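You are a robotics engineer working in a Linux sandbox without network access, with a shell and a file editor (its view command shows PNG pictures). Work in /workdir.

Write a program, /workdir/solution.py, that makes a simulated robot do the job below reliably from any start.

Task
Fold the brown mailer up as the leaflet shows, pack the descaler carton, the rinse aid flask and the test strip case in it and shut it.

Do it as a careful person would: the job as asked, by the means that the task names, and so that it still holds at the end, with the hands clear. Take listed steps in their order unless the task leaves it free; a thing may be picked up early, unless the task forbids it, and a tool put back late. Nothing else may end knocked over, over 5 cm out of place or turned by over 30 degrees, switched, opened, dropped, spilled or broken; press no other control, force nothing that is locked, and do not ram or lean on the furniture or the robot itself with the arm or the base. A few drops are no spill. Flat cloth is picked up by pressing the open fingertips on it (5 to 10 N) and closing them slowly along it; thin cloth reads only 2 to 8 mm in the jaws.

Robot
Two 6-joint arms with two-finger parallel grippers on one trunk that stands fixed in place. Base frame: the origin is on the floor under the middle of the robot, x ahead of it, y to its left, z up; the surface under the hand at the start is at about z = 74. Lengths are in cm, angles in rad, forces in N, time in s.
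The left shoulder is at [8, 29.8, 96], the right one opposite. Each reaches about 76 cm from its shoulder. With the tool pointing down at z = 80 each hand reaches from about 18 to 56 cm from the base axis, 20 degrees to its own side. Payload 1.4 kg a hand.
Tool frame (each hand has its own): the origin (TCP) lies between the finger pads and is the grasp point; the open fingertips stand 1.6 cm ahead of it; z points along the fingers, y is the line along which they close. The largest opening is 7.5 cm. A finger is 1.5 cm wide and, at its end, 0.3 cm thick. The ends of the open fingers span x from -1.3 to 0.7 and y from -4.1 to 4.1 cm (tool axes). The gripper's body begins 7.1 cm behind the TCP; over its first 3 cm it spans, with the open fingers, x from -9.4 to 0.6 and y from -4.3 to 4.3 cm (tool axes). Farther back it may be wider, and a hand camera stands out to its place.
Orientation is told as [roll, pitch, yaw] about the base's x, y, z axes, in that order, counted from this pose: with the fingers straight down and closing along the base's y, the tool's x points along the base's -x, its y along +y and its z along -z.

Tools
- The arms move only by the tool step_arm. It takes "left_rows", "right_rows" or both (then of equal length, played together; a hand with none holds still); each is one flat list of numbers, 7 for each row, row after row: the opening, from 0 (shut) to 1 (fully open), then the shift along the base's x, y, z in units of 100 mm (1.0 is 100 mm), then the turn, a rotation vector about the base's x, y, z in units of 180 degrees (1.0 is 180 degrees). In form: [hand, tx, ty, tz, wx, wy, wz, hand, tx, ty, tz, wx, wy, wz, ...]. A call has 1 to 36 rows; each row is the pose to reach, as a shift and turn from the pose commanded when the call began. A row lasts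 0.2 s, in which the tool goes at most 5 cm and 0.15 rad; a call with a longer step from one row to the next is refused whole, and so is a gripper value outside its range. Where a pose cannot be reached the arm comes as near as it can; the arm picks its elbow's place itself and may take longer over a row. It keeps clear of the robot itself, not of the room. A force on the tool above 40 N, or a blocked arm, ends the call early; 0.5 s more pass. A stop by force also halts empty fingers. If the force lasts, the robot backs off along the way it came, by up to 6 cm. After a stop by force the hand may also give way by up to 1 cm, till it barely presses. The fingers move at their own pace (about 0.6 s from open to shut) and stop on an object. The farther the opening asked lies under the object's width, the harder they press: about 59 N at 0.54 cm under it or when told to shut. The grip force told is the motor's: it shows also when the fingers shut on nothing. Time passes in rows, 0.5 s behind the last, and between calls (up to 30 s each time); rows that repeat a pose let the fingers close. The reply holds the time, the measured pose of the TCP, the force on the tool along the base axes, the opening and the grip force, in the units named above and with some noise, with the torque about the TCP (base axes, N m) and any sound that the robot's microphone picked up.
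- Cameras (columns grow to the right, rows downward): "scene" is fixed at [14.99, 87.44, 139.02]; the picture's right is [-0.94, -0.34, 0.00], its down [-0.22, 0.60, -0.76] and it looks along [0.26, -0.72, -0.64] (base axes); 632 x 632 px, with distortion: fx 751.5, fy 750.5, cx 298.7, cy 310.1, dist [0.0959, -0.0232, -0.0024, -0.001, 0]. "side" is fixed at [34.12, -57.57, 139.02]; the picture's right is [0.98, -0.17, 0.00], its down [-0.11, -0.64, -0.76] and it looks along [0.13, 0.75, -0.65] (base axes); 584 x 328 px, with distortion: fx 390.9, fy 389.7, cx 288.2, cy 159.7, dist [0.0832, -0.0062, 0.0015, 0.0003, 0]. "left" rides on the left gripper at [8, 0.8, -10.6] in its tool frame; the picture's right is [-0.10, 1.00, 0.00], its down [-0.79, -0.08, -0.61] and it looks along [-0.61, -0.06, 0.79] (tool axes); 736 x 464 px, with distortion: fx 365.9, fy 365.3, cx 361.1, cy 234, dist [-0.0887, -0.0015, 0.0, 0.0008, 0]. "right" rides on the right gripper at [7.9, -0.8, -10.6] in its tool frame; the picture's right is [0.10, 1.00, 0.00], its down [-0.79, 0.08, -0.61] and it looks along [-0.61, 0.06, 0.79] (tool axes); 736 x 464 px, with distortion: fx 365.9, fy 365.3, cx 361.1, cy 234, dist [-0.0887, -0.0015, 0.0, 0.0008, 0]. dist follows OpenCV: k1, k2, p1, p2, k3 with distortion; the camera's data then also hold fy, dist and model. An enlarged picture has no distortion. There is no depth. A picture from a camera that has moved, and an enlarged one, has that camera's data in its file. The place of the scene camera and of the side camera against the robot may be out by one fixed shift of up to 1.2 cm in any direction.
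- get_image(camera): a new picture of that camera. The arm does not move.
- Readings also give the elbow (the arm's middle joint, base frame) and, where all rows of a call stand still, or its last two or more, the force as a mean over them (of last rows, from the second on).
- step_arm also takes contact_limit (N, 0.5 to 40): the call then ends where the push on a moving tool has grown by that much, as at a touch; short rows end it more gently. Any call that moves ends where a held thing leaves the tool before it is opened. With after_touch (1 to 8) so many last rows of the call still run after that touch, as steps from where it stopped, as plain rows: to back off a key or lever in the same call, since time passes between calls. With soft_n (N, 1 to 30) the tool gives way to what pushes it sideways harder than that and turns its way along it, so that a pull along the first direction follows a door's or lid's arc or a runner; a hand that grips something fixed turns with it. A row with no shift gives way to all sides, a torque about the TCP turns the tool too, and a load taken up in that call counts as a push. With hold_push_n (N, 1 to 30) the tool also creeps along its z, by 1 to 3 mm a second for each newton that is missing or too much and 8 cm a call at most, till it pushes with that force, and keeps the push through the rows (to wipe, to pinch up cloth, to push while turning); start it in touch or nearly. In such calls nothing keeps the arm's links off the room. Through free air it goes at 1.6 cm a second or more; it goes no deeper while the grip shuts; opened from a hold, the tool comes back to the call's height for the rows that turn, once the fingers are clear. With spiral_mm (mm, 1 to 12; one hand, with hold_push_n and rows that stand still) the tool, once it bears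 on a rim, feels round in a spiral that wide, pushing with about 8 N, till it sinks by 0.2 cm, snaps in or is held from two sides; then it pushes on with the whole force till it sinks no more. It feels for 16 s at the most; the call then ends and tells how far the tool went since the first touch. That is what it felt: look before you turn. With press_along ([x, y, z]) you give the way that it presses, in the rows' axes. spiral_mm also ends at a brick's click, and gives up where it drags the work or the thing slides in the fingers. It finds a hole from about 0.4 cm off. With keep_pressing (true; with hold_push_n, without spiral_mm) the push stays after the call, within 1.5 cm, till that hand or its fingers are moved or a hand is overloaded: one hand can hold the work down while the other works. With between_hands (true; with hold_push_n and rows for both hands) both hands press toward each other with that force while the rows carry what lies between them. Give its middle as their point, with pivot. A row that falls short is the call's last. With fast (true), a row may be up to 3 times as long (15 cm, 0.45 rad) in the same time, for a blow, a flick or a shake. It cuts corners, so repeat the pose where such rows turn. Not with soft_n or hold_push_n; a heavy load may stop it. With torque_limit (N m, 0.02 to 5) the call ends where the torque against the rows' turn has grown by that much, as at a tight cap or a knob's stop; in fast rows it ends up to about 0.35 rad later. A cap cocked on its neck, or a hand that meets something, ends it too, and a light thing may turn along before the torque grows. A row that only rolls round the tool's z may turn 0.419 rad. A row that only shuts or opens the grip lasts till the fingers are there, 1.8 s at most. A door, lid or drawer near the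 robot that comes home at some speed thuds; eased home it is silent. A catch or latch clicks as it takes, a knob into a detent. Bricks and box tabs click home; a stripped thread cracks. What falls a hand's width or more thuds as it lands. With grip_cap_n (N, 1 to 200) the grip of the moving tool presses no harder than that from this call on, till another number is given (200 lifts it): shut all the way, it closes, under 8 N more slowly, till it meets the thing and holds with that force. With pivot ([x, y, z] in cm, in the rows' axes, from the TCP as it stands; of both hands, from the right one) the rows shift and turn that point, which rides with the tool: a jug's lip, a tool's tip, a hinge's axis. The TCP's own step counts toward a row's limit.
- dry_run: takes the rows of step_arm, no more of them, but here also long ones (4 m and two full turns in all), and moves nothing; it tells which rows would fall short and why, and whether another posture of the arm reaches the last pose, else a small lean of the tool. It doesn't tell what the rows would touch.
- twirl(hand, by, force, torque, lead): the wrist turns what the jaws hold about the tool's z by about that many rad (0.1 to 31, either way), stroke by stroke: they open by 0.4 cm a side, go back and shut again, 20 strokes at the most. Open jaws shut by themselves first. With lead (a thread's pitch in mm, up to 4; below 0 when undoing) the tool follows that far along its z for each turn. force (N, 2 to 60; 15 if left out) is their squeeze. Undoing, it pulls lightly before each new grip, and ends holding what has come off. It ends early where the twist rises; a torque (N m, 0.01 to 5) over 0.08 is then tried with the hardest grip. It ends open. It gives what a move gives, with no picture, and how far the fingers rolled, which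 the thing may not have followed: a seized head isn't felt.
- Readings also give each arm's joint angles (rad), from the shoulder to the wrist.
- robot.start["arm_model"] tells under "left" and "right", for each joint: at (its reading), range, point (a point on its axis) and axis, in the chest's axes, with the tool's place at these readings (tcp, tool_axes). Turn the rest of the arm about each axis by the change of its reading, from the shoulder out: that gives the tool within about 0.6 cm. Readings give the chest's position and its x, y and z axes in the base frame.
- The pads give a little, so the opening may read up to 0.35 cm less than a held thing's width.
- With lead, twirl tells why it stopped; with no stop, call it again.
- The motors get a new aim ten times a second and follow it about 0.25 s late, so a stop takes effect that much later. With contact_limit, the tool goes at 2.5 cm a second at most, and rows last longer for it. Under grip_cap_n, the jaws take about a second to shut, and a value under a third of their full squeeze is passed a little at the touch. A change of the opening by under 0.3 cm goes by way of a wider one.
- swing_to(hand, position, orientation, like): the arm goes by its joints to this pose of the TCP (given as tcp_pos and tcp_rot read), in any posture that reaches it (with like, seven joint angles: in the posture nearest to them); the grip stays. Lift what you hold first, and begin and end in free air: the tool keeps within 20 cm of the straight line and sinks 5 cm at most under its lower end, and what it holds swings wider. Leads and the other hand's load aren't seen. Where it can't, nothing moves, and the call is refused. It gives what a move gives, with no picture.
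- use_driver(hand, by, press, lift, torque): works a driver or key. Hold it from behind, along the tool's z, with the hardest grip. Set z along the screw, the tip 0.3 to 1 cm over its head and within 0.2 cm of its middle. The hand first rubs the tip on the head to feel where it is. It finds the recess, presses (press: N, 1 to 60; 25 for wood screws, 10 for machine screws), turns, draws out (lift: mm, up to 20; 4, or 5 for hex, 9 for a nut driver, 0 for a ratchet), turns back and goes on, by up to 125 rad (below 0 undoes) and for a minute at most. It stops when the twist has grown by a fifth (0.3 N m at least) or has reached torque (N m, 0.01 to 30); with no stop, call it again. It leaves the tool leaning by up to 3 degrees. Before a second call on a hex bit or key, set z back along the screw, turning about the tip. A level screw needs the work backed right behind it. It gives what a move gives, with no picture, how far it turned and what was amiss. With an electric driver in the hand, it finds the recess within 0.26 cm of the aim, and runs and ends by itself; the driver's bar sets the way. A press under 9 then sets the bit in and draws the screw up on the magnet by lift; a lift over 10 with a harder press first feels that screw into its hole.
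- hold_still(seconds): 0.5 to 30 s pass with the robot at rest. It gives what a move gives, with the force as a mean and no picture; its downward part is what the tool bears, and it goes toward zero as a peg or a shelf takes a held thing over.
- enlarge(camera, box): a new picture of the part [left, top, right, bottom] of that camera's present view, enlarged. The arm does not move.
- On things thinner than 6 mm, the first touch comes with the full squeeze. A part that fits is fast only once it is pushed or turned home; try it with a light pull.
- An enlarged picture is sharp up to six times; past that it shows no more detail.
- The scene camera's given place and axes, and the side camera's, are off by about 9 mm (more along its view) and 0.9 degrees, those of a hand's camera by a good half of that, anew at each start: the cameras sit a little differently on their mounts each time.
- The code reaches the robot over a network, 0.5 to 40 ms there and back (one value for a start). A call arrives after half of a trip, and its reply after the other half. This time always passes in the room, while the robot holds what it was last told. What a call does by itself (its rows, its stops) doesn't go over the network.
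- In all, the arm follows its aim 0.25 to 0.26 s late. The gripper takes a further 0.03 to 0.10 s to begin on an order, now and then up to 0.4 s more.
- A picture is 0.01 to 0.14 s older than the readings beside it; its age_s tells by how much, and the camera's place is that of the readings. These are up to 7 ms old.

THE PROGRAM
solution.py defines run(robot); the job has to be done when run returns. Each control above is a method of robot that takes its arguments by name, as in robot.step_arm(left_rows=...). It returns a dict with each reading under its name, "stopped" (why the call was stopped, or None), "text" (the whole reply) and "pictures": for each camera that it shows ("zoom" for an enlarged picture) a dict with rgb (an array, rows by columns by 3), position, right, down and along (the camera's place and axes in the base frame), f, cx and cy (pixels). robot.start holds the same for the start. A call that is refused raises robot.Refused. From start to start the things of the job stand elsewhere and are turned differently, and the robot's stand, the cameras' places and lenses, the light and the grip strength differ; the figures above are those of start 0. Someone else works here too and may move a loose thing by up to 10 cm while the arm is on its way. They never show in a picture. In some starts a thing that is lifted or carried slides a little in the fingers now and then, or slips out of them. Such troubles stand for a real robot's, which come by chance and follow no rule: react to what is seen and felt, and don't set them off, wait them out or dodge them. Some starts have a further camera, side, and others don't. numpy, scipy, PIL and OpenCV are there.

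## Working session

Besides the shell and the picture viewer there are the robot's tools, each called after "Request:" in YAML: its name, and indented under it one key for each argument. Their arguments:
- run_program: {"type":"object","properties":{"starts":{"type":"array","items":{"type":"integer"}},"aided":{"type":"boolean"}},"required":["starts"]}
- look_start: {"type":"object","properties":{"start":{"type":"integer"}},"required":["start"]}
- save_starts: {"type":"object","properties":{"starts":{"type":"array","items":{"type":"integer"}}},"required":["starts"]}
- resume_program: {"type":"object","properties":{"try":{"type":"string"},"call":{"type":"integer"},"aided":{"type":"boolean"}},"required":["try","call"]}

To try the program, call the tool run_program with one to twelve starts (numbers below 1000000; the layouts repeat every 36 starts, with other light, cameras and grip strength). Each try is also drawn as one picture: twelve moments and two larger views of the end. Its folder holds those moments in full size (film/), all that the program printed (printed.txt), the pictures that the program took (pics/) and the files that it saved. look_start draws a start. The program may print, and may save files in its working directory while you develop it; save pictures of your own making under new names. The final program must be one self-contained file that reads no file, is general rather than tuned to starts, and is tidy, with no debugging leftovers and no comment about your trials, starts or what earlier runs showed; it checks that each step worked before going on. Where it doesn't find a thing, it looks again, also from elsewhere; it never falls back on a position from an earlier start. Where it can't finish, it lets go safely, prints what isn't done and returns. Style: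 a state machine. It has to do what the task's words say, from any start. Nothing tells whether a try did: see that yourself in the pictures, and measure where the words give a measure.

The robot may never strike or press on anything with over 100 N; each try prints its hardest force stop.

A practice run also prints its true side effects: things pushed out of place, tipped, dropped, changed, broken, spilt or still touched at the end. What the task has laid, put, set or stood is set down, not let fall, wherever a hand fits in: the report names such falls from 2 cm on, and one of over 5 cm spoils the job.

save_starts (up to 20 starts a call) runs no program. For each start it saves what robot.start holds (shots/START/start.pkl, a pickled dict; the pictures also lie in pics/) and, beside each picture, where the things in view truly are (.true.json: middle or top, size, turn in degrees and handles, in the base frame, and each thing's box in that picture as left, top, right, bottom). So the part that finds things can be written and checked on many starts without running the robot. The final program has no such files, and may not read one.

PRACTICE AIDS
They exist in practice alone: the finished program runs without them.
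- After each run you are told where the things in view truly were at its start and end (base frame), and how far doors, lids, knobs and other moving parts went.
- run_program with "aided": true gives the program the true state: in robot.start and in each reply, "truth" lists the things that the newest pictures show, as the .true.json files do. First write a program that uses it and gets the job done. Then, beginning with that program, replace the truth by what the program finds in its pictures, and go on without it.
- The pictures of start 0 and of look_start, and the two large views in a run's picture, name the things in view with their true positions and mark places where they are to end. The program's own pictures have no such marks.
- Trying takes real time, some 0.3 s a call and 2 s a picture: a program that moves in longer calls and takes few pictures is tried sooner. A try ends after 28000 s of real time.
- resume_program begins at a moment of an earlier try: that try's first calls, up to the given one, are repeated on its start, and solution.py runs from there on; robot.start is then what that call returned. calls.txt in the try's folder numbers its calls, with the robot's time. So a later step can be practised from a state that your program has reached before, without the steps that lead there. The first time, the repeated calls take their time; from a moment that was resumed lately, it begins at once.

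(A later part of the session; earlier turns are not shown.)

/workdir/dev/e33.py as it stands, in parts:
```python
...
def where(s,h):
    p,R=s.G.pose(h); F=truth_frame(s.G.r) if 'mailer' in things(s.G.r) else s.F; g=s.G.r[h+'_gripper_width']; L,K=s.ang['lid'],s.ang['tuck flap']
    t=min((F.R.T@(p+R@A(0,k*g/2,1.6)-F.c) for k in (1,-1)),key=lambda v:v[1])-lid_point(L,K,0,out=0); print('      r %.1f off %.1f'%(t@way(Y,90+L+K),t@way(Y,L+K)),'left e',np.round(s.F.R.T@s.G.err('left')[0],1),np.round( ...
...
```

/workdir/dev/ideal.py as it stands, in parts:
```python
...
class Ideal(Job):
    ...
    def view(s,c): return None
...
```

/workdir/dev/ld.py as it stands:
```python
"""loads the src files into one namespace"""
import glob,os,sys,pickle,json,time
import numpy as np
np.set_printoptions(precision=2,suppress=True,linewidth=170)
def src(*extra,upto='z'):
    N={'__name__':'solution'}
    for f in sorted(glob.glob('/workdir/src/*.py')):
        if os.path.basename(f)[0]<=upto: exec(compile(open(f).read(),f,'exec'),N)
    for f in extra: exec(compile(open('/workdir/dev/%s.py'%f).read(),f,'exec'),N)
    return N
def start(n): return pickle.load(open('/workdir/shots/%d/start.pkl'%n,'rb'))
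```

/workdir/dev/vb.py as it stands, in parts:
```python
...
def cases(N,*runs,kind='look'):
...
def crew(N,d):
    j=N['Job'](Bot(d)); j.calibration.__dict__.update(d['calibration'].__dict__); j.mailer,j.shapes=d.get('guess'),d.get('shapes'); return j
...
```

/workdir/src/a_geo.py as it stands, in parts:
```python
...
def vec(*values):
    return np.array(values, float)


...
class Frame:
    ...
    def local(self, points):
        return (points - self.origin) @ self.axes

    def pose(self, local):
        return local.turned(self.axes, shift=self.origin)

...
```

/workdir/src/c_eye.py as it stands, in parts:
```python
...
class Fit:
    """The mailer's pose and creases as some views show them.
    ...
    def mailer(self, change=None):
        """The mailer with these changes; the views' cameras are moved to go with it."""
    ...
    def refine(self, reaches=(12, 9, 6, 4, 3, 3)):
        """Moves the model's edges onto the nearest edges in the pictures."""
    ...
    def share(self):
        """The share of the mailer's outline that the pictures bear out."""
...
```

```bash
cd /workdir && cat src/d_cal.py dev/vb.py
```

```text
# --------------------------------------------------------------- calibration

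# The outline of a finger as its hand's camera sees it, from the pad's edge over the tip to its back.
FINGER_OUTLINE = np.array([(-3.26, 0.03, -2.05), (-1.67, 0, 0.2), (-0.4, -0.01, 1.55), (0.59, 0, 1.6),
                           (0.66, 0.24, 1.59), (0.73, 0.69, -1.2), (0.74, 1.55, -3.29)])
OFFSET_SPREAD = vec(0.6, 0.6, 0.6, 2.0, 2.0, 2.0)
MOUNT_SPREAD = vec(0.4, 0.4, 0.4, 0.6, 0.6, 0.6)
CAMERA_SPREAD = vec(0.08, 0.08, 0.08, 0.25, 0.25, 0.25)


def mounted(hand, change):
    place, axes = nominal_mount(hand)
    return place + change[:3], turn(change[3:]) @ axes


def finger_samples():
    """Points on the outlines of both open fingers and the direction of the outline there."""
    points, tangents = [], []
    for k in (1, -1):
        outline = (FINGER_OUTLINE + (0, FULL_WIDTH / 2, 0)) * (1, k, 1)
        for a, b in zip(outline, outline[1:]):
            for part in (np.arange(8) + 0.5) / 8:
                points.append(a + (b - a) * part)
                tangents.append(k * (b - a))
    return np.array(points), np.array(tangents)


def fit_fingers(hand, views):
    """How the camera sits, judged by where the dark open fingers stand in its pictures; and how surely."""
    view = views[0]
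    kept = view.place, view.axes
    light = np.mean([each.light for each in views], axis=0)
    points, tangents = finger_samples()

    def outline(change, reach):
        view.place, view.axes = mounted(hand, change)
        normals = np.cross(tangents, points - view.place) @ view.axes[:, :2]
        normals /= np.linalg.norm(normals, axis=1)[:, None]
        pixels = view.pixels(points)
        line = lookup(light, pixels[:, None] + normals[:, None] * np.arange(-reach - 1, reach + 2)[None, :, None])
        return pixels, normals, line[:, 2:] - line[:, :-2]

    def rates(change, normals):
        per_cm = view.pixel_rates(points, normals)
        return -np.c_[per_cm, np.cross(points - view.place, per_cm) * DEG]

    _, normals, rise = outline(np.zeros(6), 60)
    rise = cv2.blur(cv2.dilate(np.clip(rise, -0.1, 0.2), np.ones((1, 3))), (5, 1))
    sideways = np.arange(-1.5, 1.51, 0.1)
    shifts = np.array(list(product(sideways, sideways, np.arange(-1.2, 1.21, 0.2)))) @ view.axes.T
    moves = np.clip(np.rint(shifts @ rates(np.zeros(6), normals)[:, :3].T).astype(int) + 60, 0, 120)
    change = np.r_[shifts[rise[np.arange(len(points)), moves].sum(1).argmax()], 0, 0, 0]
    for reach in (8, 5, 4, 3, 3):
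        _, normals, rise = outline(change, reach)
        offsets, heights = peaks(rise, reach)
        step, information = robust_step(rates(change, normals), offsets, 0.5 * (heights > 0.05), reach * 0.7,
                                        MOUNT_SPREAD ** -2, change)
        change = change + step
    view.place, view.axes = kept
    return change, information


def root(information, floor):
    """Weights for residuals with this information, plus noise of the given size in each."""
    covariance = np.linalg.inv(information + 1e-3 * np.eye(len(floor))) + np.diag(floor ** 2)
    return np.linalg.cholesky(np.linalg.inv(covariance)).T


class Calibration:
    """Each joint's zero error and each hand camera's true seat."""

    def __init__(self):
        self.offsets = {hand: np.zeros(6) for hand in HANDS}
        self.mounts = {hand: np.zeros(6) for hand in HANDS}
        self.sightings = []
        self.fingers = {}

    def camera(self, hand, read_joints):
        pose = pose_at(hand, read_joints + self.offsets[hand])
        place, axes = mounted(hand, self.mounts[hand])
        return pose.place + pose.axes @ place, pose.axes @ axes

    def add(self, hand, read_joints, fit):
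        """Keeps where the camera stood against the blank, as the fit found it."""
        frame, view = fit.mailer().frame, fit.views[0]
        weights = root(fit.information[Fit.CAMERAS:, Fit.CAMERAS:], CAMERA_SPREAD)
        pivot = view.place + 14 * view.axes[:, 2]
        self.sightings.append((hand, read_joints, frame.local(pivot), frame.axes.T @ view.axes, weights))

    def solve(self, frame):
        """Finds the errors that agree best with all sightings; returns the blank's frame."""
        spread = np.r_[5, 5, 10, np.tile(np.r_[OFFSET_SPREAD, MOUNT_SPREAD], 2)]

        def apply(unknowns):
            for hand, part in zip(HANDS, unknowns[3:].reshape(2, 12)):
                self.offsets[hand], self.mounts[hand] = part[:6] * DEG, part[6:]
            return Frame(*(frame.origin[:2] + unknowns[:2]), frame.yaw + unknowns[2])

        def misfit(unknowns):
            blank, parts = apply(unknowns), [unknowns / spread]
            for hand, joints, pivot, axes, weights in self.sightings:
                place, seen = self.camera(hand, joints)
                error = weights @ np.r_[place + 14 * seen[:, 2] - blank.points(pivot), turn_of(seen @ (blank.axes @ axes).T)]
                parts.append(error / (1 + error @ error / 30) ** 0.4)
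            for hand, (mount, information) in self.fingers.items():
                parts.append(root(information, vec(0.03, 0.03, 0.03, 0.1, 0.1, 0.1)) @ (self.mounts[hand] - mount))
            return np.concatenate(parts)

        return apply(least_squares(misfit, np.zeros(len(spread)), max_nfev=15).x)


"""vision bench on recorded looks.  cases(N,'064_start1',..) ; python dev/vb.py RUN.. [-d N]"""
from ld import *
import cv2
def picture(f):
    p=json.load(open(f[:-3]+'json')); p['rgb']=cv2.imread(f)[...,::-1].copy(); return p
def cases(N,*runs,kind='look'):
    for r in runs:
      for R in sorted(glob.glob('/workdir/runs/%s*'%r)):
        files=sorted((f for f in glob.glob(R+'/pics/*.png') if not os.path.basename(f).startswith('000')),key=lambda f:int(os.path.basename(f).split('_')[0]))
        D=[N['thaw'](open(f,'rb').read()) for f in sorted(glob.glob(R+'/%s_*.pkl'%kind))]
        ok=lambda o:all(i+o<len(files) and files[i+o].endswith(c+'.png') for d in D for c,i in d['calls'].items())
        o=next((o for o in range(5) if ok(o)),None)
        if o is None: print('no match',R); continue
        for d in D:
            d['run']=os.path.basename(R); d['files']={c:files[i+o] for c,i in d['calls'].items()}; yield d
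class Bot:
    def __init__(s,d): s.d=d; s.start=d['reading']; s.Refused=Exception
    def get_image(s,camera): return {'pictures':{camera:picture(s.d['files'][camera])}}
def crew(N,d):
    j=N['Job'](Bot(d)); j.calibration.__dict__.update(d['calibration'].__dict__); j.mailer,j.shapes=d.get('guess'),d.get('shapes'); return j
def true(N,d):
    T=d['truth']; m=T['brown mailer']
    return N['Mailer'](N['Frame'](*(np.array(m['centre'][:2])+d['shift'][:2]),m['yaw']),[0]+[T.get(N['OLD'][n],{}).get('now',0) for n in N['NAMES'][1:]])
def overlay(N,view,mailer,f):
    p=picture(f); h,w=p['rgb'].shape[:2]; K=np.array([(p['f'],0,p['cx']),(0,p.get('fy',p['f']),p['cy']),(0,0,1)]); K2=np.array([(view.f,0,view.centre[0]),(0,view.f,view.centre[1]),(0,0,1)])
    im=cv2.remap(p['rgb'][...,::-1],*cv2.initUndistortRectifyMap(K,np.array(p.get('dist',np.zeros(5)),float),None,K2,(w+48,h+48),cv2.CV_32FC1),1)
    im=(255*(im/255)**0.7).astype(np.uint8); im[view.clear==0]=im[view.clear==0]*0.7+np.array([40,0,0]); e=N['Edges'](view,mailer)
    for q,fr in zip(e.pixels,e.free): cv2.circle(im,tuple(np.int32(q*8)),8,(0,255,0) if fr else (255,0,255),-1,shift=3)
    return im
def sheet(ims,out,cols=2,w=700):
    ims=[cv2.resize(i,(w,int(w*i.shape[0]/i.shape[1]))) for i in ims]; H=min(max(i.shape[0] for i in ims),int(w*.66))
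    ims=[np.pad(i[max(0,(i.shape[0]-H)//2):][:H],((0,max(0,H-i.shape[0])),(0,0),(0,0))) for i in ims]; ims+=[ims[0]*0]*(-len(ims)%cols)
    cv2.imwrite(out,np.vstack([np.hstack(ims[i:i+cols]) for i in range(0,len(ims),cols)]))
def offs(N,m,t):
    d=t.frame.local(m.frame.origin); off={n:m[n]-t[n] for n in N['NAMES'][1:]}
    for h in N['HANDS']: off[h+' inner']+=off.pop(h+' top')
    yaw=N['wrap'](m.frame.yaw-t.frame.yaw)
    return max(np.hypot(*d[:2])/0.8,abs(yaw)/3.5,max(map(abs,off.values()))/9),'(%.1f %.1f %.0f) %s'%(d[0],d[1],yaw,N['shape_text']({k:v for k,v in off.items() if abs(v)>4}))
if __name__=='__main__':
    N=src('hooks'); fits=[]; loc=N['locate']; N['locate']=lambda *a:(fits.append(loc(*a)),fits[-1])[1]
    a=sys.argv[1:]; flags=[x for x in a if x in('-s','-p','-w')]; a=[x for x in a if x not in flags]
    draw=[int(x) for x in a[a.index('-d')+1:]] if '-d' in a else None; ims=[]; n=0; shares=[]; rng=np.random.default_rng(1)
    for d in cases(N,*(a[:a.index('-d')] if draw else a)):
        if draw and d['n'] not in draw or flags and len(d['cameras'])<2: continue
        j=crew(N,d); fits.clear(); t=true(N,d); note=''
        if '-p' in flags:
            f=j.mailer.frame; u=rng.uniform(-1,1,3)*(8,8,25); note=str(u); j.mailer=j.mailer.moved(N['Frame'](*(f.origin[:2]+u[:2]),f.yaw+u[2]))
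        if '-w' in flags:
            k=rng.choice([k for k in N['NAMES'][1:] if not k.endswith('top') and not(('ear' in k or 'outer' in k or 'inner' in k) and t[k.split()[0]+' outer']>80)]); u=j.mailer[k]+(-40 if j.mailer[k]>45 else 40); note='%s=%.0f'%(k,u); j.mailer=j.mailer.folded({k:u})
        doubted=[k for k in N['NAMES'][1:] if not k.endswith('top')] if '-s' in flags else ()
        failed=not j.look([c for c in d['cameras'] if c!='scene'],d['reach'],doubted)
        fit=fits[0] if failed else min(fits,key=lambda f:np.abs(f.mailer().frame.origin-j.mailer.frame.origin).sum()); bad,text=offs(N,fit.mailer(),t); n+=1; shares.append(fit.share())
        if failed or bad>1.2 or draw or shares[-1]<0.7: print(d['run'],d['n'],d['where'][:22],''.join(c[0] for c in d['cameras']),'FAILED'*failed,'share %.2f'%shares[-1],text,note)
        if draw: ims+=[overlay(N,v,fit.mailer(),d['files'][v.hand]) for v in fit.views]
    print(n,'looks; share',np.percentile(shares,[5,25,50,75]))
    if ims: sheet(ims,'/workdir/view/v.png')
```

```bash
cd /workdir && cat > /tmp/z1.py <<'E'
from vb import *
N=src('hooks'); globals().update({k:N[k] for k in('Fit','vec','NAMES','TABLE','mounted')})
for d in cases(N,*sys.argv[1:]):
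    if 'begin' not in d['where']: continue
    j=crew(N,d); h=d['cameras'][0]; v=j.view(h); m=d['result']; p=j.pose(h); tip=p.place+1.6*p.axes[:,2]
    loc=(tip-v.place)@v.axes
    f=Fit([v],m,vec(1,1,3),np.where(np.abs(m.angles)>1,2.5,0.3),[0.05,0.05,0.5,1,1,0.12]); f.refine((9,6,4,3,3)); m2=f.mailer()
    t2=v.place+v.axes@loc; cov=np.linalg.inv(f.information+np.diag(f.spread**-2))
    print(d['run'][-6:],d['n'],d['where'][:16],h[0],tip,'d',m2.frame.local(t2)-m.frame.local(tip),'sz %.2f'%np.sqrt(cov[-4,-4]),'tilt',f.change[-3:-1],'%.2f'%f.share())
E
sim/run /tmp/z1.py 073_start1 | head -40
```

```text
start1 60 pry>begin:160 l [44.75 15.23 80.35] d [ 0.02 -0.26  0.31] sz 0.25 tilt [-0.3   0.07] 1.00
start1 76 hold>begin:171 r [48.45 -3.64 83.64] d [ 0.18 -0.08  0.08] sz 0.17 tilt [-0.07  0.12] 0.94
start1 85 fold>begin:172 l [43.13 19.23 80.41] d [-0.08 -0.02  0.09] sz 0.24 tilt [-0.61  0.14] 0.98
start1 104 carry>begin:191 l [44.31 10.9  84.23] d [-0.06 -0.44  0.34] sz 0.18 tilt [-0.43 -0.14] 0.98
start1 121 pry>begin:160 r [ 51.43 -13.23  80.27] d [ 0.02 -0.    0.04] sz 0.26 tilt [0.26 0.22] 0.96
start1 134 hold>begin:171 l [49.8   6.81 83.29] d [-0.07 -0.14  0.02] sz 0.25 tilt [-0.31 -0.05] 0.86
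start1 142 fold>begin:172 r [ 51.01 -16.47  80.42] d [ 0.06 -0.04  0.06] sz 0.33 tilt [0.26 0.25] 0.93
start1 160 hold>begin:203 l [29.99  3.57 83.46] d [ 0.1  -0.06 -0.06] sz 0.09 tilt [ 0.14 -0.06] 0.88
start1 167 crank>begin:204 r [47.61 -9.26 82.58] d [ 0.03 -0.03  0.01] sz 0.17 tilt [ 0.11 -0.12] 0.84
start1 188 carry>begin:191 l [43.92  6.18 89.99] d [ 0.   -0.09  0.  ] sz 0.22 tilt [-0.22  0.01] 0.92
start1 207 pry>begin:160 l [30.23  5.82 80.01] d [ 0.04 -0.   -0.02] sz 0.10 tilt [0.47 0.02] 0.83
start1 221 hold>begin:171 l [41.11  5.85 83.47] d [-0.24 -0.07  0.18] sz 0.05 tilt [-0.29  0.22] 0.76
start1 231 fold>begin:172 r [29.48 -7.4  81.85] d [-0.33  0.01 -0.28] sz 0.18 tilt [0.19 0.27] 0.87
start1 253 carry>begin:191 l [52.6   8.53 89.61] d [0.44 0.05 0.01] sz 0.24 tilt [-0.17 -0.1 ] 0.45
start1 256 carry>begin:191 r [ 30.32 -23.33  98.71] d [ 0.08 -0.07  0.08] sz 0.28 tilt [ 0.08 -0.02] 0.88
start1 274 hold>begin:171 l [39.59  6.38 83.  ] d [-0.13 -0.12  0.17] sz 0.05 tilt [-0.02 -0.02] 0.88
start1 281 fold>begin:172 r [28.26 -7.17 82.81] d [-0.2  -0.   -0.27] sz 0.19 tilt [0.17 0.35] 0.90
start1 300 hold>begin:217 l [38.18 19.45 83.13] d [ 0.01 -0.06  0.24] sz 0.11 tilt [ 0.09 -0.08] 1.00
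start1 308 twist_ears>begin r [ 45.51 -12.72  85.64] d [ 0.19 -0.04  0.2 ] sz 0.09 tilt [-0.59 -0.43] 0.85
start1 320 twist_ears>begin r [ 32.76 -13.93  85.63] d [ 0.02  0.08 -0.1 ] sz 0.22 tilt [-0.06  0.26] 0.74
start1 338 hold>begin:217 r [ 38.87 -20.78  83.39] d [ 0.05  0.01 -0.11] sz 0.14 tilt [0.   0.01] 1.00
start1 348 twist_ears>begin l [44.72 11.3  85.56] d [0.07 0.1  0.32] sz 0.08 tilt [ 0.75 -0.24] 0.70
start1 360 twist_ears>begin l [32.45 11.72 85.81] d [ 0.07 -0.05  0.13] sz 0.18 tilt [ 0.2  -0.12] 0.97
start1 379 pry>begin:160 r [ 39.41 -21.86  80.22] d [ 0.09 -0.06  0.19] sz 0.12 tilt [-0.15  0.42] 0.96
start1 394 hold>begin:237 l [42.24  8.63 86.33] d [-0.05 -0.08  0.24] sz 0.14 tilt [-0.19  0.25] 0.79
start1 405 roll>begin:240 r [ 38.1  -26.37  80.2 ] d [-0.14  0.42 -0.15] sz 0.11 tilt [0.64 0.57] 0.81
start1 432 hold>begin:237 l [42.41  9.04 86.31] d [-0.02 -0.05  0.13] sz 0.12 tilt [-0.21  0.02] 0.75
start1 442 roll>begin:240 r [ 37.85 -19.45  85.43] d [ 0.14 -0.18  0.08] sz 0.19 tilt [0.27 0.11] 0.89
start1 466 hold>begin:237 l [42.43  9.17 86.21] d [-0.01 -0.09  0.2 ] sz 0.16 tilt [-0.07  0.04] 0.74
start1 475 roll>begin:240 r [ 38.44 -19.44  85.5 ] d [ 0.02  0.06 -0.04] sz 0.19 tilt [0.29 0.15] 0.91
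start1 489 hold>begin:237 l [42.65  9.68 86.53] d [-0.03 -0.06  0.2 ] sz 0.12 tilt [-0.11  0.1 ] 0.68
start1 498 roll>begin:240 r [ 38.62 -19.14  85.58] d [ 0.06 -0.09  0.09] sz 0.18 tilt [0.02 0.11] 0.91
start1 512 hold>begin:237 l [42.08 10.1  86.33] d [-0.02 -0.07  0.17] sz 0.12 tilt [-0.08 -0.01] 0.74
start1 520 roll>begin:240 r [ 38.28 -18.52  85.5 ] d [-0.01  0.13 -0.11] sz 0.21 tilt [0.28 0.15] 0.81
```

```bash
cd /workdir && dev/lg 073_start7 85 185 "look\|off (" | cut -c1-150 | grep -v "pry\|STATE insp"; echo; dev/lg 073_start1 268 296 "look\|off (" | cut -c1-150; echo; dev/lg 073_start1 375 450 | cut -c1-170
```

```text
86 t 135 hold>begin:171 l e[0.1 0.2 -0.1] F[0 1 2] w7.48
90 t 140 fold>hold:171 l e[0.2 0.4 0.4] F[-1 2 27] w7.46
95 t 145 fold>begin:172 r e[0 0.2 -0.1] F[-1 1 2] w7.54
100 t 150 fold:175 r e[0.3 -0.3 -0.2] F[2 -7 2] w7.54
101 t 155 fold:176 r e[-0.2 -0.1 -0.3] F[2 -7 13] w3.02 | F142 lfe-13 rfe-13 mailer[36.3, 6.8, 74.1] y-82 t0
102 t 156 fold:179 r e[-0.2 -0.1 -0.3] F[5 -9 16] w3.02 | lfe-16 rfe-16
103 t 167 wait 10
104 t 170 fold>let_go:181 r e[0.3 -0.6 -0.4] F[-2 1 -0] w4.51 | F85 lfe-6 rfe-6
105 t 173 fold>let_go:182 l e[-0.1 -0.3 0.3] F[-1 0 -1] w7.47
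110 t 179 STATE carry
116 t 184 carry>begin:191 l e[0.4 0 0 ] F[1 0 2] w3.96
121 t 190 carry>shut_on:192 l e[-0.1 -0.1 0 ] F[-1 0 -1] w0.24
122 t 192 carry:194 l e[0.3 0.1 0 ] F[-3 -1 1] w0.24 | mailer[36.9, 0.6, 74.2] y-90 t0
125 t 196 carry>let_go:198 l e[-0.1 -0.1 0.3] F[0 0 -2] w3.04
146 t 221 STATE fold right wing
151 t 227 hold>begin:171 l e[0 0.4 0.1] F[-1 1 1] w7.45
153 t 230 fold>hold:171 l e[0.2 0.7 0.6] F[0 -3 21] w7.44
158 t 235 fold>begin:172 r e[-0.1 0.2 -0.1] F[0 0 2] w0.01
160 t 237 fold:175 r e[-0.2 -0.3 -0.2] F[0 -2 1] w0.01
161 t 242 fold:176 r e[-1.1 0.7 0.3] F[6 -9 11] w0.01 | rw172
162 t 248 wait 6
163 t 251 fold>let_go:181 r e[-0.1 -0.3 0.5] F[0 3 0] w4.48 | rw102
164 t 254 fold>let_go:182 l e[-0.1 -0.6 0.3] F[0 -1 -1] w7.45

270 t 393 STATE fold front
275 t 402 hold>begin:171 l e[0 0.2 0 ] F[0 0 1] w7.44
277 t 405 fold>hold:171 l e[0.3 0.7 0.4] F[-1 -2 27] w7.48
282 t 409 fold>begin:172 r e[-0.1 0.2 0.3] F[0 0 1] w7.51
286 t 414 fold:175 r e[0.2 -0.5 -0.3] F[3 -5 2] w7.51 | F27
287 t 418 fold:176 r e[-0.1 1 -0.6] F[6 -12 21] w3.01 | F136 lfe-2 rfe-2
288 t 419 fold:179 r e[-0.2 0.8 -0.3] F[6 -13 24] w3.01 | F139 lfe-8 rfe-8
289 t 429 wait 10 | F141 lfe-13 rfe-13
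290 t 432 fold>let_go:181 r e[0.4 -0.4 -0.4] F[-2 1 -0] w4.50 | F84 lfe-1 rfe-1
291 t 436 fold>let_go:182 l e[0.1 -0.2 0.6] F[1 0 -2] w7.48
291 t 436 STATE inspect
296 t 442 STATE twist_ears right

375 t 594 look inspect:18 (38.6 -0.5 -89) F84 B75 L-78 lfe87 lbe89 lw91 rfe90 rbe90 rw97 cpu 0.4
375 t 594 off (0.04 0.27 -1.1) lfe-3
375 t 594 STATE pry right inner
379 t 598 look pry>begin:160 (38.1 -1.0 -89) F83 B76 L-79 lfe87 lbe89 lw91 rfe90 rbe89 rw97 cpu 0.1
379 t 598 off (0.47 -0.21 -0.8) lfe-3
380 t 599 pry>begin:160 r e[0 0.3 0.1] F[0 -1 2] w7.50
383 t 604 pry:162 r e[-0.2 0.5 0.3] F[-3 -1 22] w7.50
384 t 605 pry:164 r e[-0.2 0.5 0.3] F[1 -3 22] w6.58 | mailer[38.9, -0.2, 74.2] y-88 t0
385 t 609 pry:165 r e[0 0.4 0.4] F[2 -4 20] w6.36 | ri32
386 t 611 pry>let_go:166 r e[-0.1 -0.3 0 ] F[-2 2 -1] w7.49 | ri11
386 t 611 STATE inspect
390 t 614 look inspect:18 (38.7 -0.9 -89) F84 B74 L-77 lfe87 lbe90 lw90 rfe90 rbe89 rw97 ri9 cpu 0.3
390 t 614 off (0.27 0.29 -1.1) lfe-3 ri-3
390 t 614 STATE roll right
394 t 618 look hold>begin:237 (38.2 -0.7 -90) F84 B73 L-77 lfe87 lbe89 lw90 rfe90 rbe89 rw98 ri9 cpu 0.1
394 t 618 off (-0.03 -0.23 -1.6) B-2 lfe-3 ri-3
395 t 620 hold>begin:237 l e[0 0.3 0.2] F[0 0 1] w3.02
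400 t 625 hold>shut_on:237 l e[-0.1 -0.2 -0.1] F[2 3 1] w0.20 | mailer[39.0, -0.4, 74.2] y-87 t0
401 t 627 roll>hold:237 l e[-0.1 -0.5 -0.3] F[1 1 14] w0.20 | B80
405 t 629 look roll>begin:240 (38.6 -1.1 -88) F84 B81 L-81 lfe87 lbe89 lw90 rfe89 rbe88 rw97 ri10 cpu 0.1
405 t 629 off (0.10 0.06 -1.2) lfe-3
406 t 631 roll>begin:240 r e[0.1 0.4 -0.1] F[1 -1 2] w0.00
411 t 636 roll:242 r e[0.3 0.1 0 ] F[5 1 1] w0.00
413 t 644 roll:243 r e[0.2 0.1 -0.4] F[5 -3 16] w3.06 | lbe92 rfe123 rbe110 ro93 rt77 ri22 mailer[38.8, 0.1, 74.1] y-89 t0
414 t 645 roll:246 r e[0.3 0.2 -0.8] F[8 -4 25] w3.12
415 t 652 wait 6 | rbe108
416 t 654 roll:248 r e[0.9 -0.9 -3.4] F[4 -8 18] w3.22 | rfe113 rbe105 rt48 ri74
417 t 656 roll>lock:249 r e[0.3 -1.1 -2.9] F[-1 -6 20] w0.94 | rfe90 rbe90 ro90 rt53 ri124
418 t 657 roll>lock:249 r e[0.4 -1.1 -2.7] F[1 -6 24] w1.05 | rt67 ri113
419 t 658 ** stopped in row 4 (right hand): the force on the tool passed its limit at 40 N (the readings are from after the stop)
421 t 660 roll>lock:249 r e[-0.1 -0.1 0 ] F[1 0 1] w1.26 | rt69 ri111
421 t 660 SETBACK
421 t 660 STATE recover
422 t 663 recover>back_off:0 r e[-0.2 -0.3 0.2] F[0 0 -2] w3.24 | rt45 ri66
423 t 666 recover>back_off:0 l e[-0.1 -0.4 0.3] F[0 1 -1] w2.20 | B77 lbe89 rbe86 ro52
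423 t 666 STATE inspect
428 t 673 look inspect:18 (38.6 -0.5 -91) F83 B75 L-77 lfe86 lbe90 lw91 rfe89 rbe89 rw96 ro50 rt50 ri62 cpu 2.3
428 t 673 off (0.20 0.36 -1.8) lfe-4 rt6 ri-3
428 t 673 STATE roll right
432 t 679 look hold>begin:237 (38.0 -0.3 -91) F83 B74 L-78 lfe86 lbe89 lw90 rfe89 rbe89 rw96 ro51 rt51 ri63 cpu 0.1
432 t 679 off (0.01 -0.20 -2.3) B-3 lfe-4 rt6 ri-3
433 t 681 hold>begin:237 l e[0.3 0.4 0.2] F[0 0 1] w3.03
437 t 685 hold>shut_on:237 l e[0 0 0] F[-2 -1 -1] w0.18
438 t 687 roll>hold:237 l e[0 -0.3 -0.2] F[1 1 13] w0.18 | B81 mailer[39.0, 0.1, 74.2] y-88 t0
442 t 690 look roll>begin:240 (38.6 -0.9 -89) F83 B83 L-81 lfe86 lbe89 lw91 rfe89 rbe89 rw96 ro48 rt51 ri63 cpu 0.1
442 t 690 off (0.51 0.14 -1.4) lfe-4 ro-4 rt6 ri-3
443 t 692 roll>begin:240 r e[0.1 0 0 ] F[1 1 2] w3.06
444 t 692 roll:242 r e[0 -0.1 0 ] F[1 0 0] w3.06
445 t 696 roll:243 r e[0.3 0.3 -0.4] F[3 -2 16] w3.15 | rfe115 rbe128 ro93 mailer[39.0, 0.3, 74.1] y-89 t0
446 t 698 roll:246 r e[0.5 0.3 -0.5] F[5 -4 24] w3.58 | rfe118 rt39 ri74
447 t 704 wait 6 | rfe106 rbe111 rt32 ri93
448 t 707 roll:248 r e[0.3 -0.4 -0.3] F[2 -2 1] w3.17 | rfe90 rbe89 ro89 rt62 ri98
449 t 708 roll>lock:249 r e[0.4 -0.4 -0.4] F[4 -1 8] w1.00 | rt59 ri121 mailer[39.1, 0.3, 74.3] y-88 t1
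450 t 709 roll>lock:249 r e[0.4 -0.4 -0.3] F[1 -1 12] w1.08 | mailer[39.0, 0.3, 74.1] y-89 t0
```

```bash
cd /workdir && dev/lg 073_start7 335 425 "off (" | cut -c1-150 | grep -v "pry\|STATE insp\|look inspect\|look hold"; dev/lg 073_start7 215 262 "off (" | cut -c1-150 | grep -v "pry\|STATE insp\|look hold" | grep -A30 "STATE crank" | head -24
```

```text
342 t 557 STATE roll right
347 t 562 hold>begin:237 l e[0 -0.1 0.1] F[1 0 1] w3.02
351 t 567 hold>shut_on:237 l e[-0.1 -0.1 0 ] F[0 2 0] w0.21
352 t 568 roll>hold:237 l e[0 -0.2 0 ] F[1 1 14] w0.21 | B81
356 t 571 look roll>begin:240 (40.5 -0.0 -89) F84 B82 L-82 lfe88 lbe89 lw102 rfe92 rbe85 rw95 ri11 cpu 0.1
357 t 573 roll>begin:240 r e[0.1 0.1 -0.1] F[0 0 2] w0.00
360 t 576 roll:242 r e[0.3 0.4 0.2] F[3 2 -0] w0.00
362 t 585 roll:243 r e[0.3 0.5 0.5] F[1 0 11] w3.07 | lbe93 rfe94 rbe96 ro91 rt80 ri54 mailer[39.6, 0.2, 74.1] y-93 t0
363 t 586 roll:246 r e[0.3 0.5 0 ] F[4 -3 22] w3.22
364 t 593 wait 6 | rfe91 rt83
365 t 595 roll:248 r e[0.6 -0.2 -0.4] F[2 -3 3] w3.17 | rbe94 rt81 ri77
366 t 597 roll>lock:249 r e[0.5 -0.7 -0.4] F[3 0 8] w1.02 | rbe90 rt66 ri114 mailer[39.9, 0.1, 74.2] y-91 t0
367 t 598 roll>lock:249 r e[0.5 -0.6 -0.5] F[2 0 13] w1.08 | rt69 ri111
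368 t 600 roll>lock:249 r e[0.4 -0.6 -0.1] F[2 0 16] w1.13 | rt73 ri107
369 t 604 roll>lock:249 r e[0.2 -0.6 0.1] F[1 -1 1] w2.32
370 t 606 roll>lock:249 r e[0.2 -0.2 0.6] F[-1 0 -1] w2.84
373 t 606 look roll>lock:249 (40.6 0.4 -90) F83 B81 L-81 lfe88 lbe89 lw101 rfe92 rbe82 rw94 ro89 rt83 ri98 cpu 0.3
374 t 608 roll>lock:249 r e[0.2 -0.2 -0.3] F[-1 0 2] w0.00
378 t 612 roll>lock:249 r e[-0.3 0.4 0.1] F[0 0 21] w0.00 | rt80 ri99
379 t 615 ** heard: click, click
379 t 615 roll>lock:249 r e[0.1 -0.1 0.1] F[1 0 -2] w0.00
380 t 618 roll>let_go:252 l e[0.1 -0.5 0.4] F[0 0 -2] w2.30 | lbe89
398 t 643 STATE roll left
403 t 648 hold>begin:235 r e[0 0.5 0.3] F[0 -2 1] w3.04
406 t 652 hold>shut_on:235 r e[0 0.1 0.1] F[-2 2 1] w0.84 | B82 mailer[39.9, 0.8, 74.2] y-91 t0
407 t 653 roll>hold:235 r e[-0.2 0.2 0.3] F[-1 0 12] w0.84
411 t 657 look roll>begin:240 (39.9 1.4 -90) F83 B79 L-82 lfe88 lbe89 lw103 li7 rfe92 rbe84 rw95 ro88 rt82 ri98 cpu 0.2
412 t 658 roll>begin:240 l e[-0.1 0.1 -0.1] F[1 0 2] w0.01
414 t 661 roll:242 l e[-0.4 0.3 0.1] F[-4 0 -1] w0.01
416 t 670 roll:243 l e[-0.2 0.4 0.4] F[-1 -1 10] w3.05 | lfe97 lbe96 lo91 lt86 li44
417 t 670 roll:246 l e[-0.2 0.4 0.2] F[-3 -3 21] w3.17 | lfe93 lt87 li48
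418 t 677 wait 6 | lfe90 lbe94 lt92 li44
419 t 680 roll:248 l e[-0.5 0.4 -0.2] F[-2 -3 3] w3.20 | lbe90 lo89 li65
420 t 681 roll>lock:249 l e[-0.8 0 -0.4] F[-5 -2 9] w1.01 | lt67 li113 mailer[40.1, 0.4, 74.3] y-92 t1
421 t 682 roll>lock:249 l e[-0.7 0.1 -0.2] F[-1 -2 13] w1.11 | lt69 li111
422 t 684 ** heard: click, click
422 t 684 roll>lock:249 l e[-0.7 0.1 -0.1] F[-2 -1 17] w1.14 | lt81 li100
423 t 688 roll>lock:249 l e[-0.4 -0.3 -0.1] F[0 0 0] w2.31
424 t 690 roll>lock:249 l e[-0.2 -0.2 0.5] F[0 0 -2] w2.84
425 t 692 roll>let_go:252 r e[0.1 -0.1 0.4] F[2 0 -1] w2.98
```

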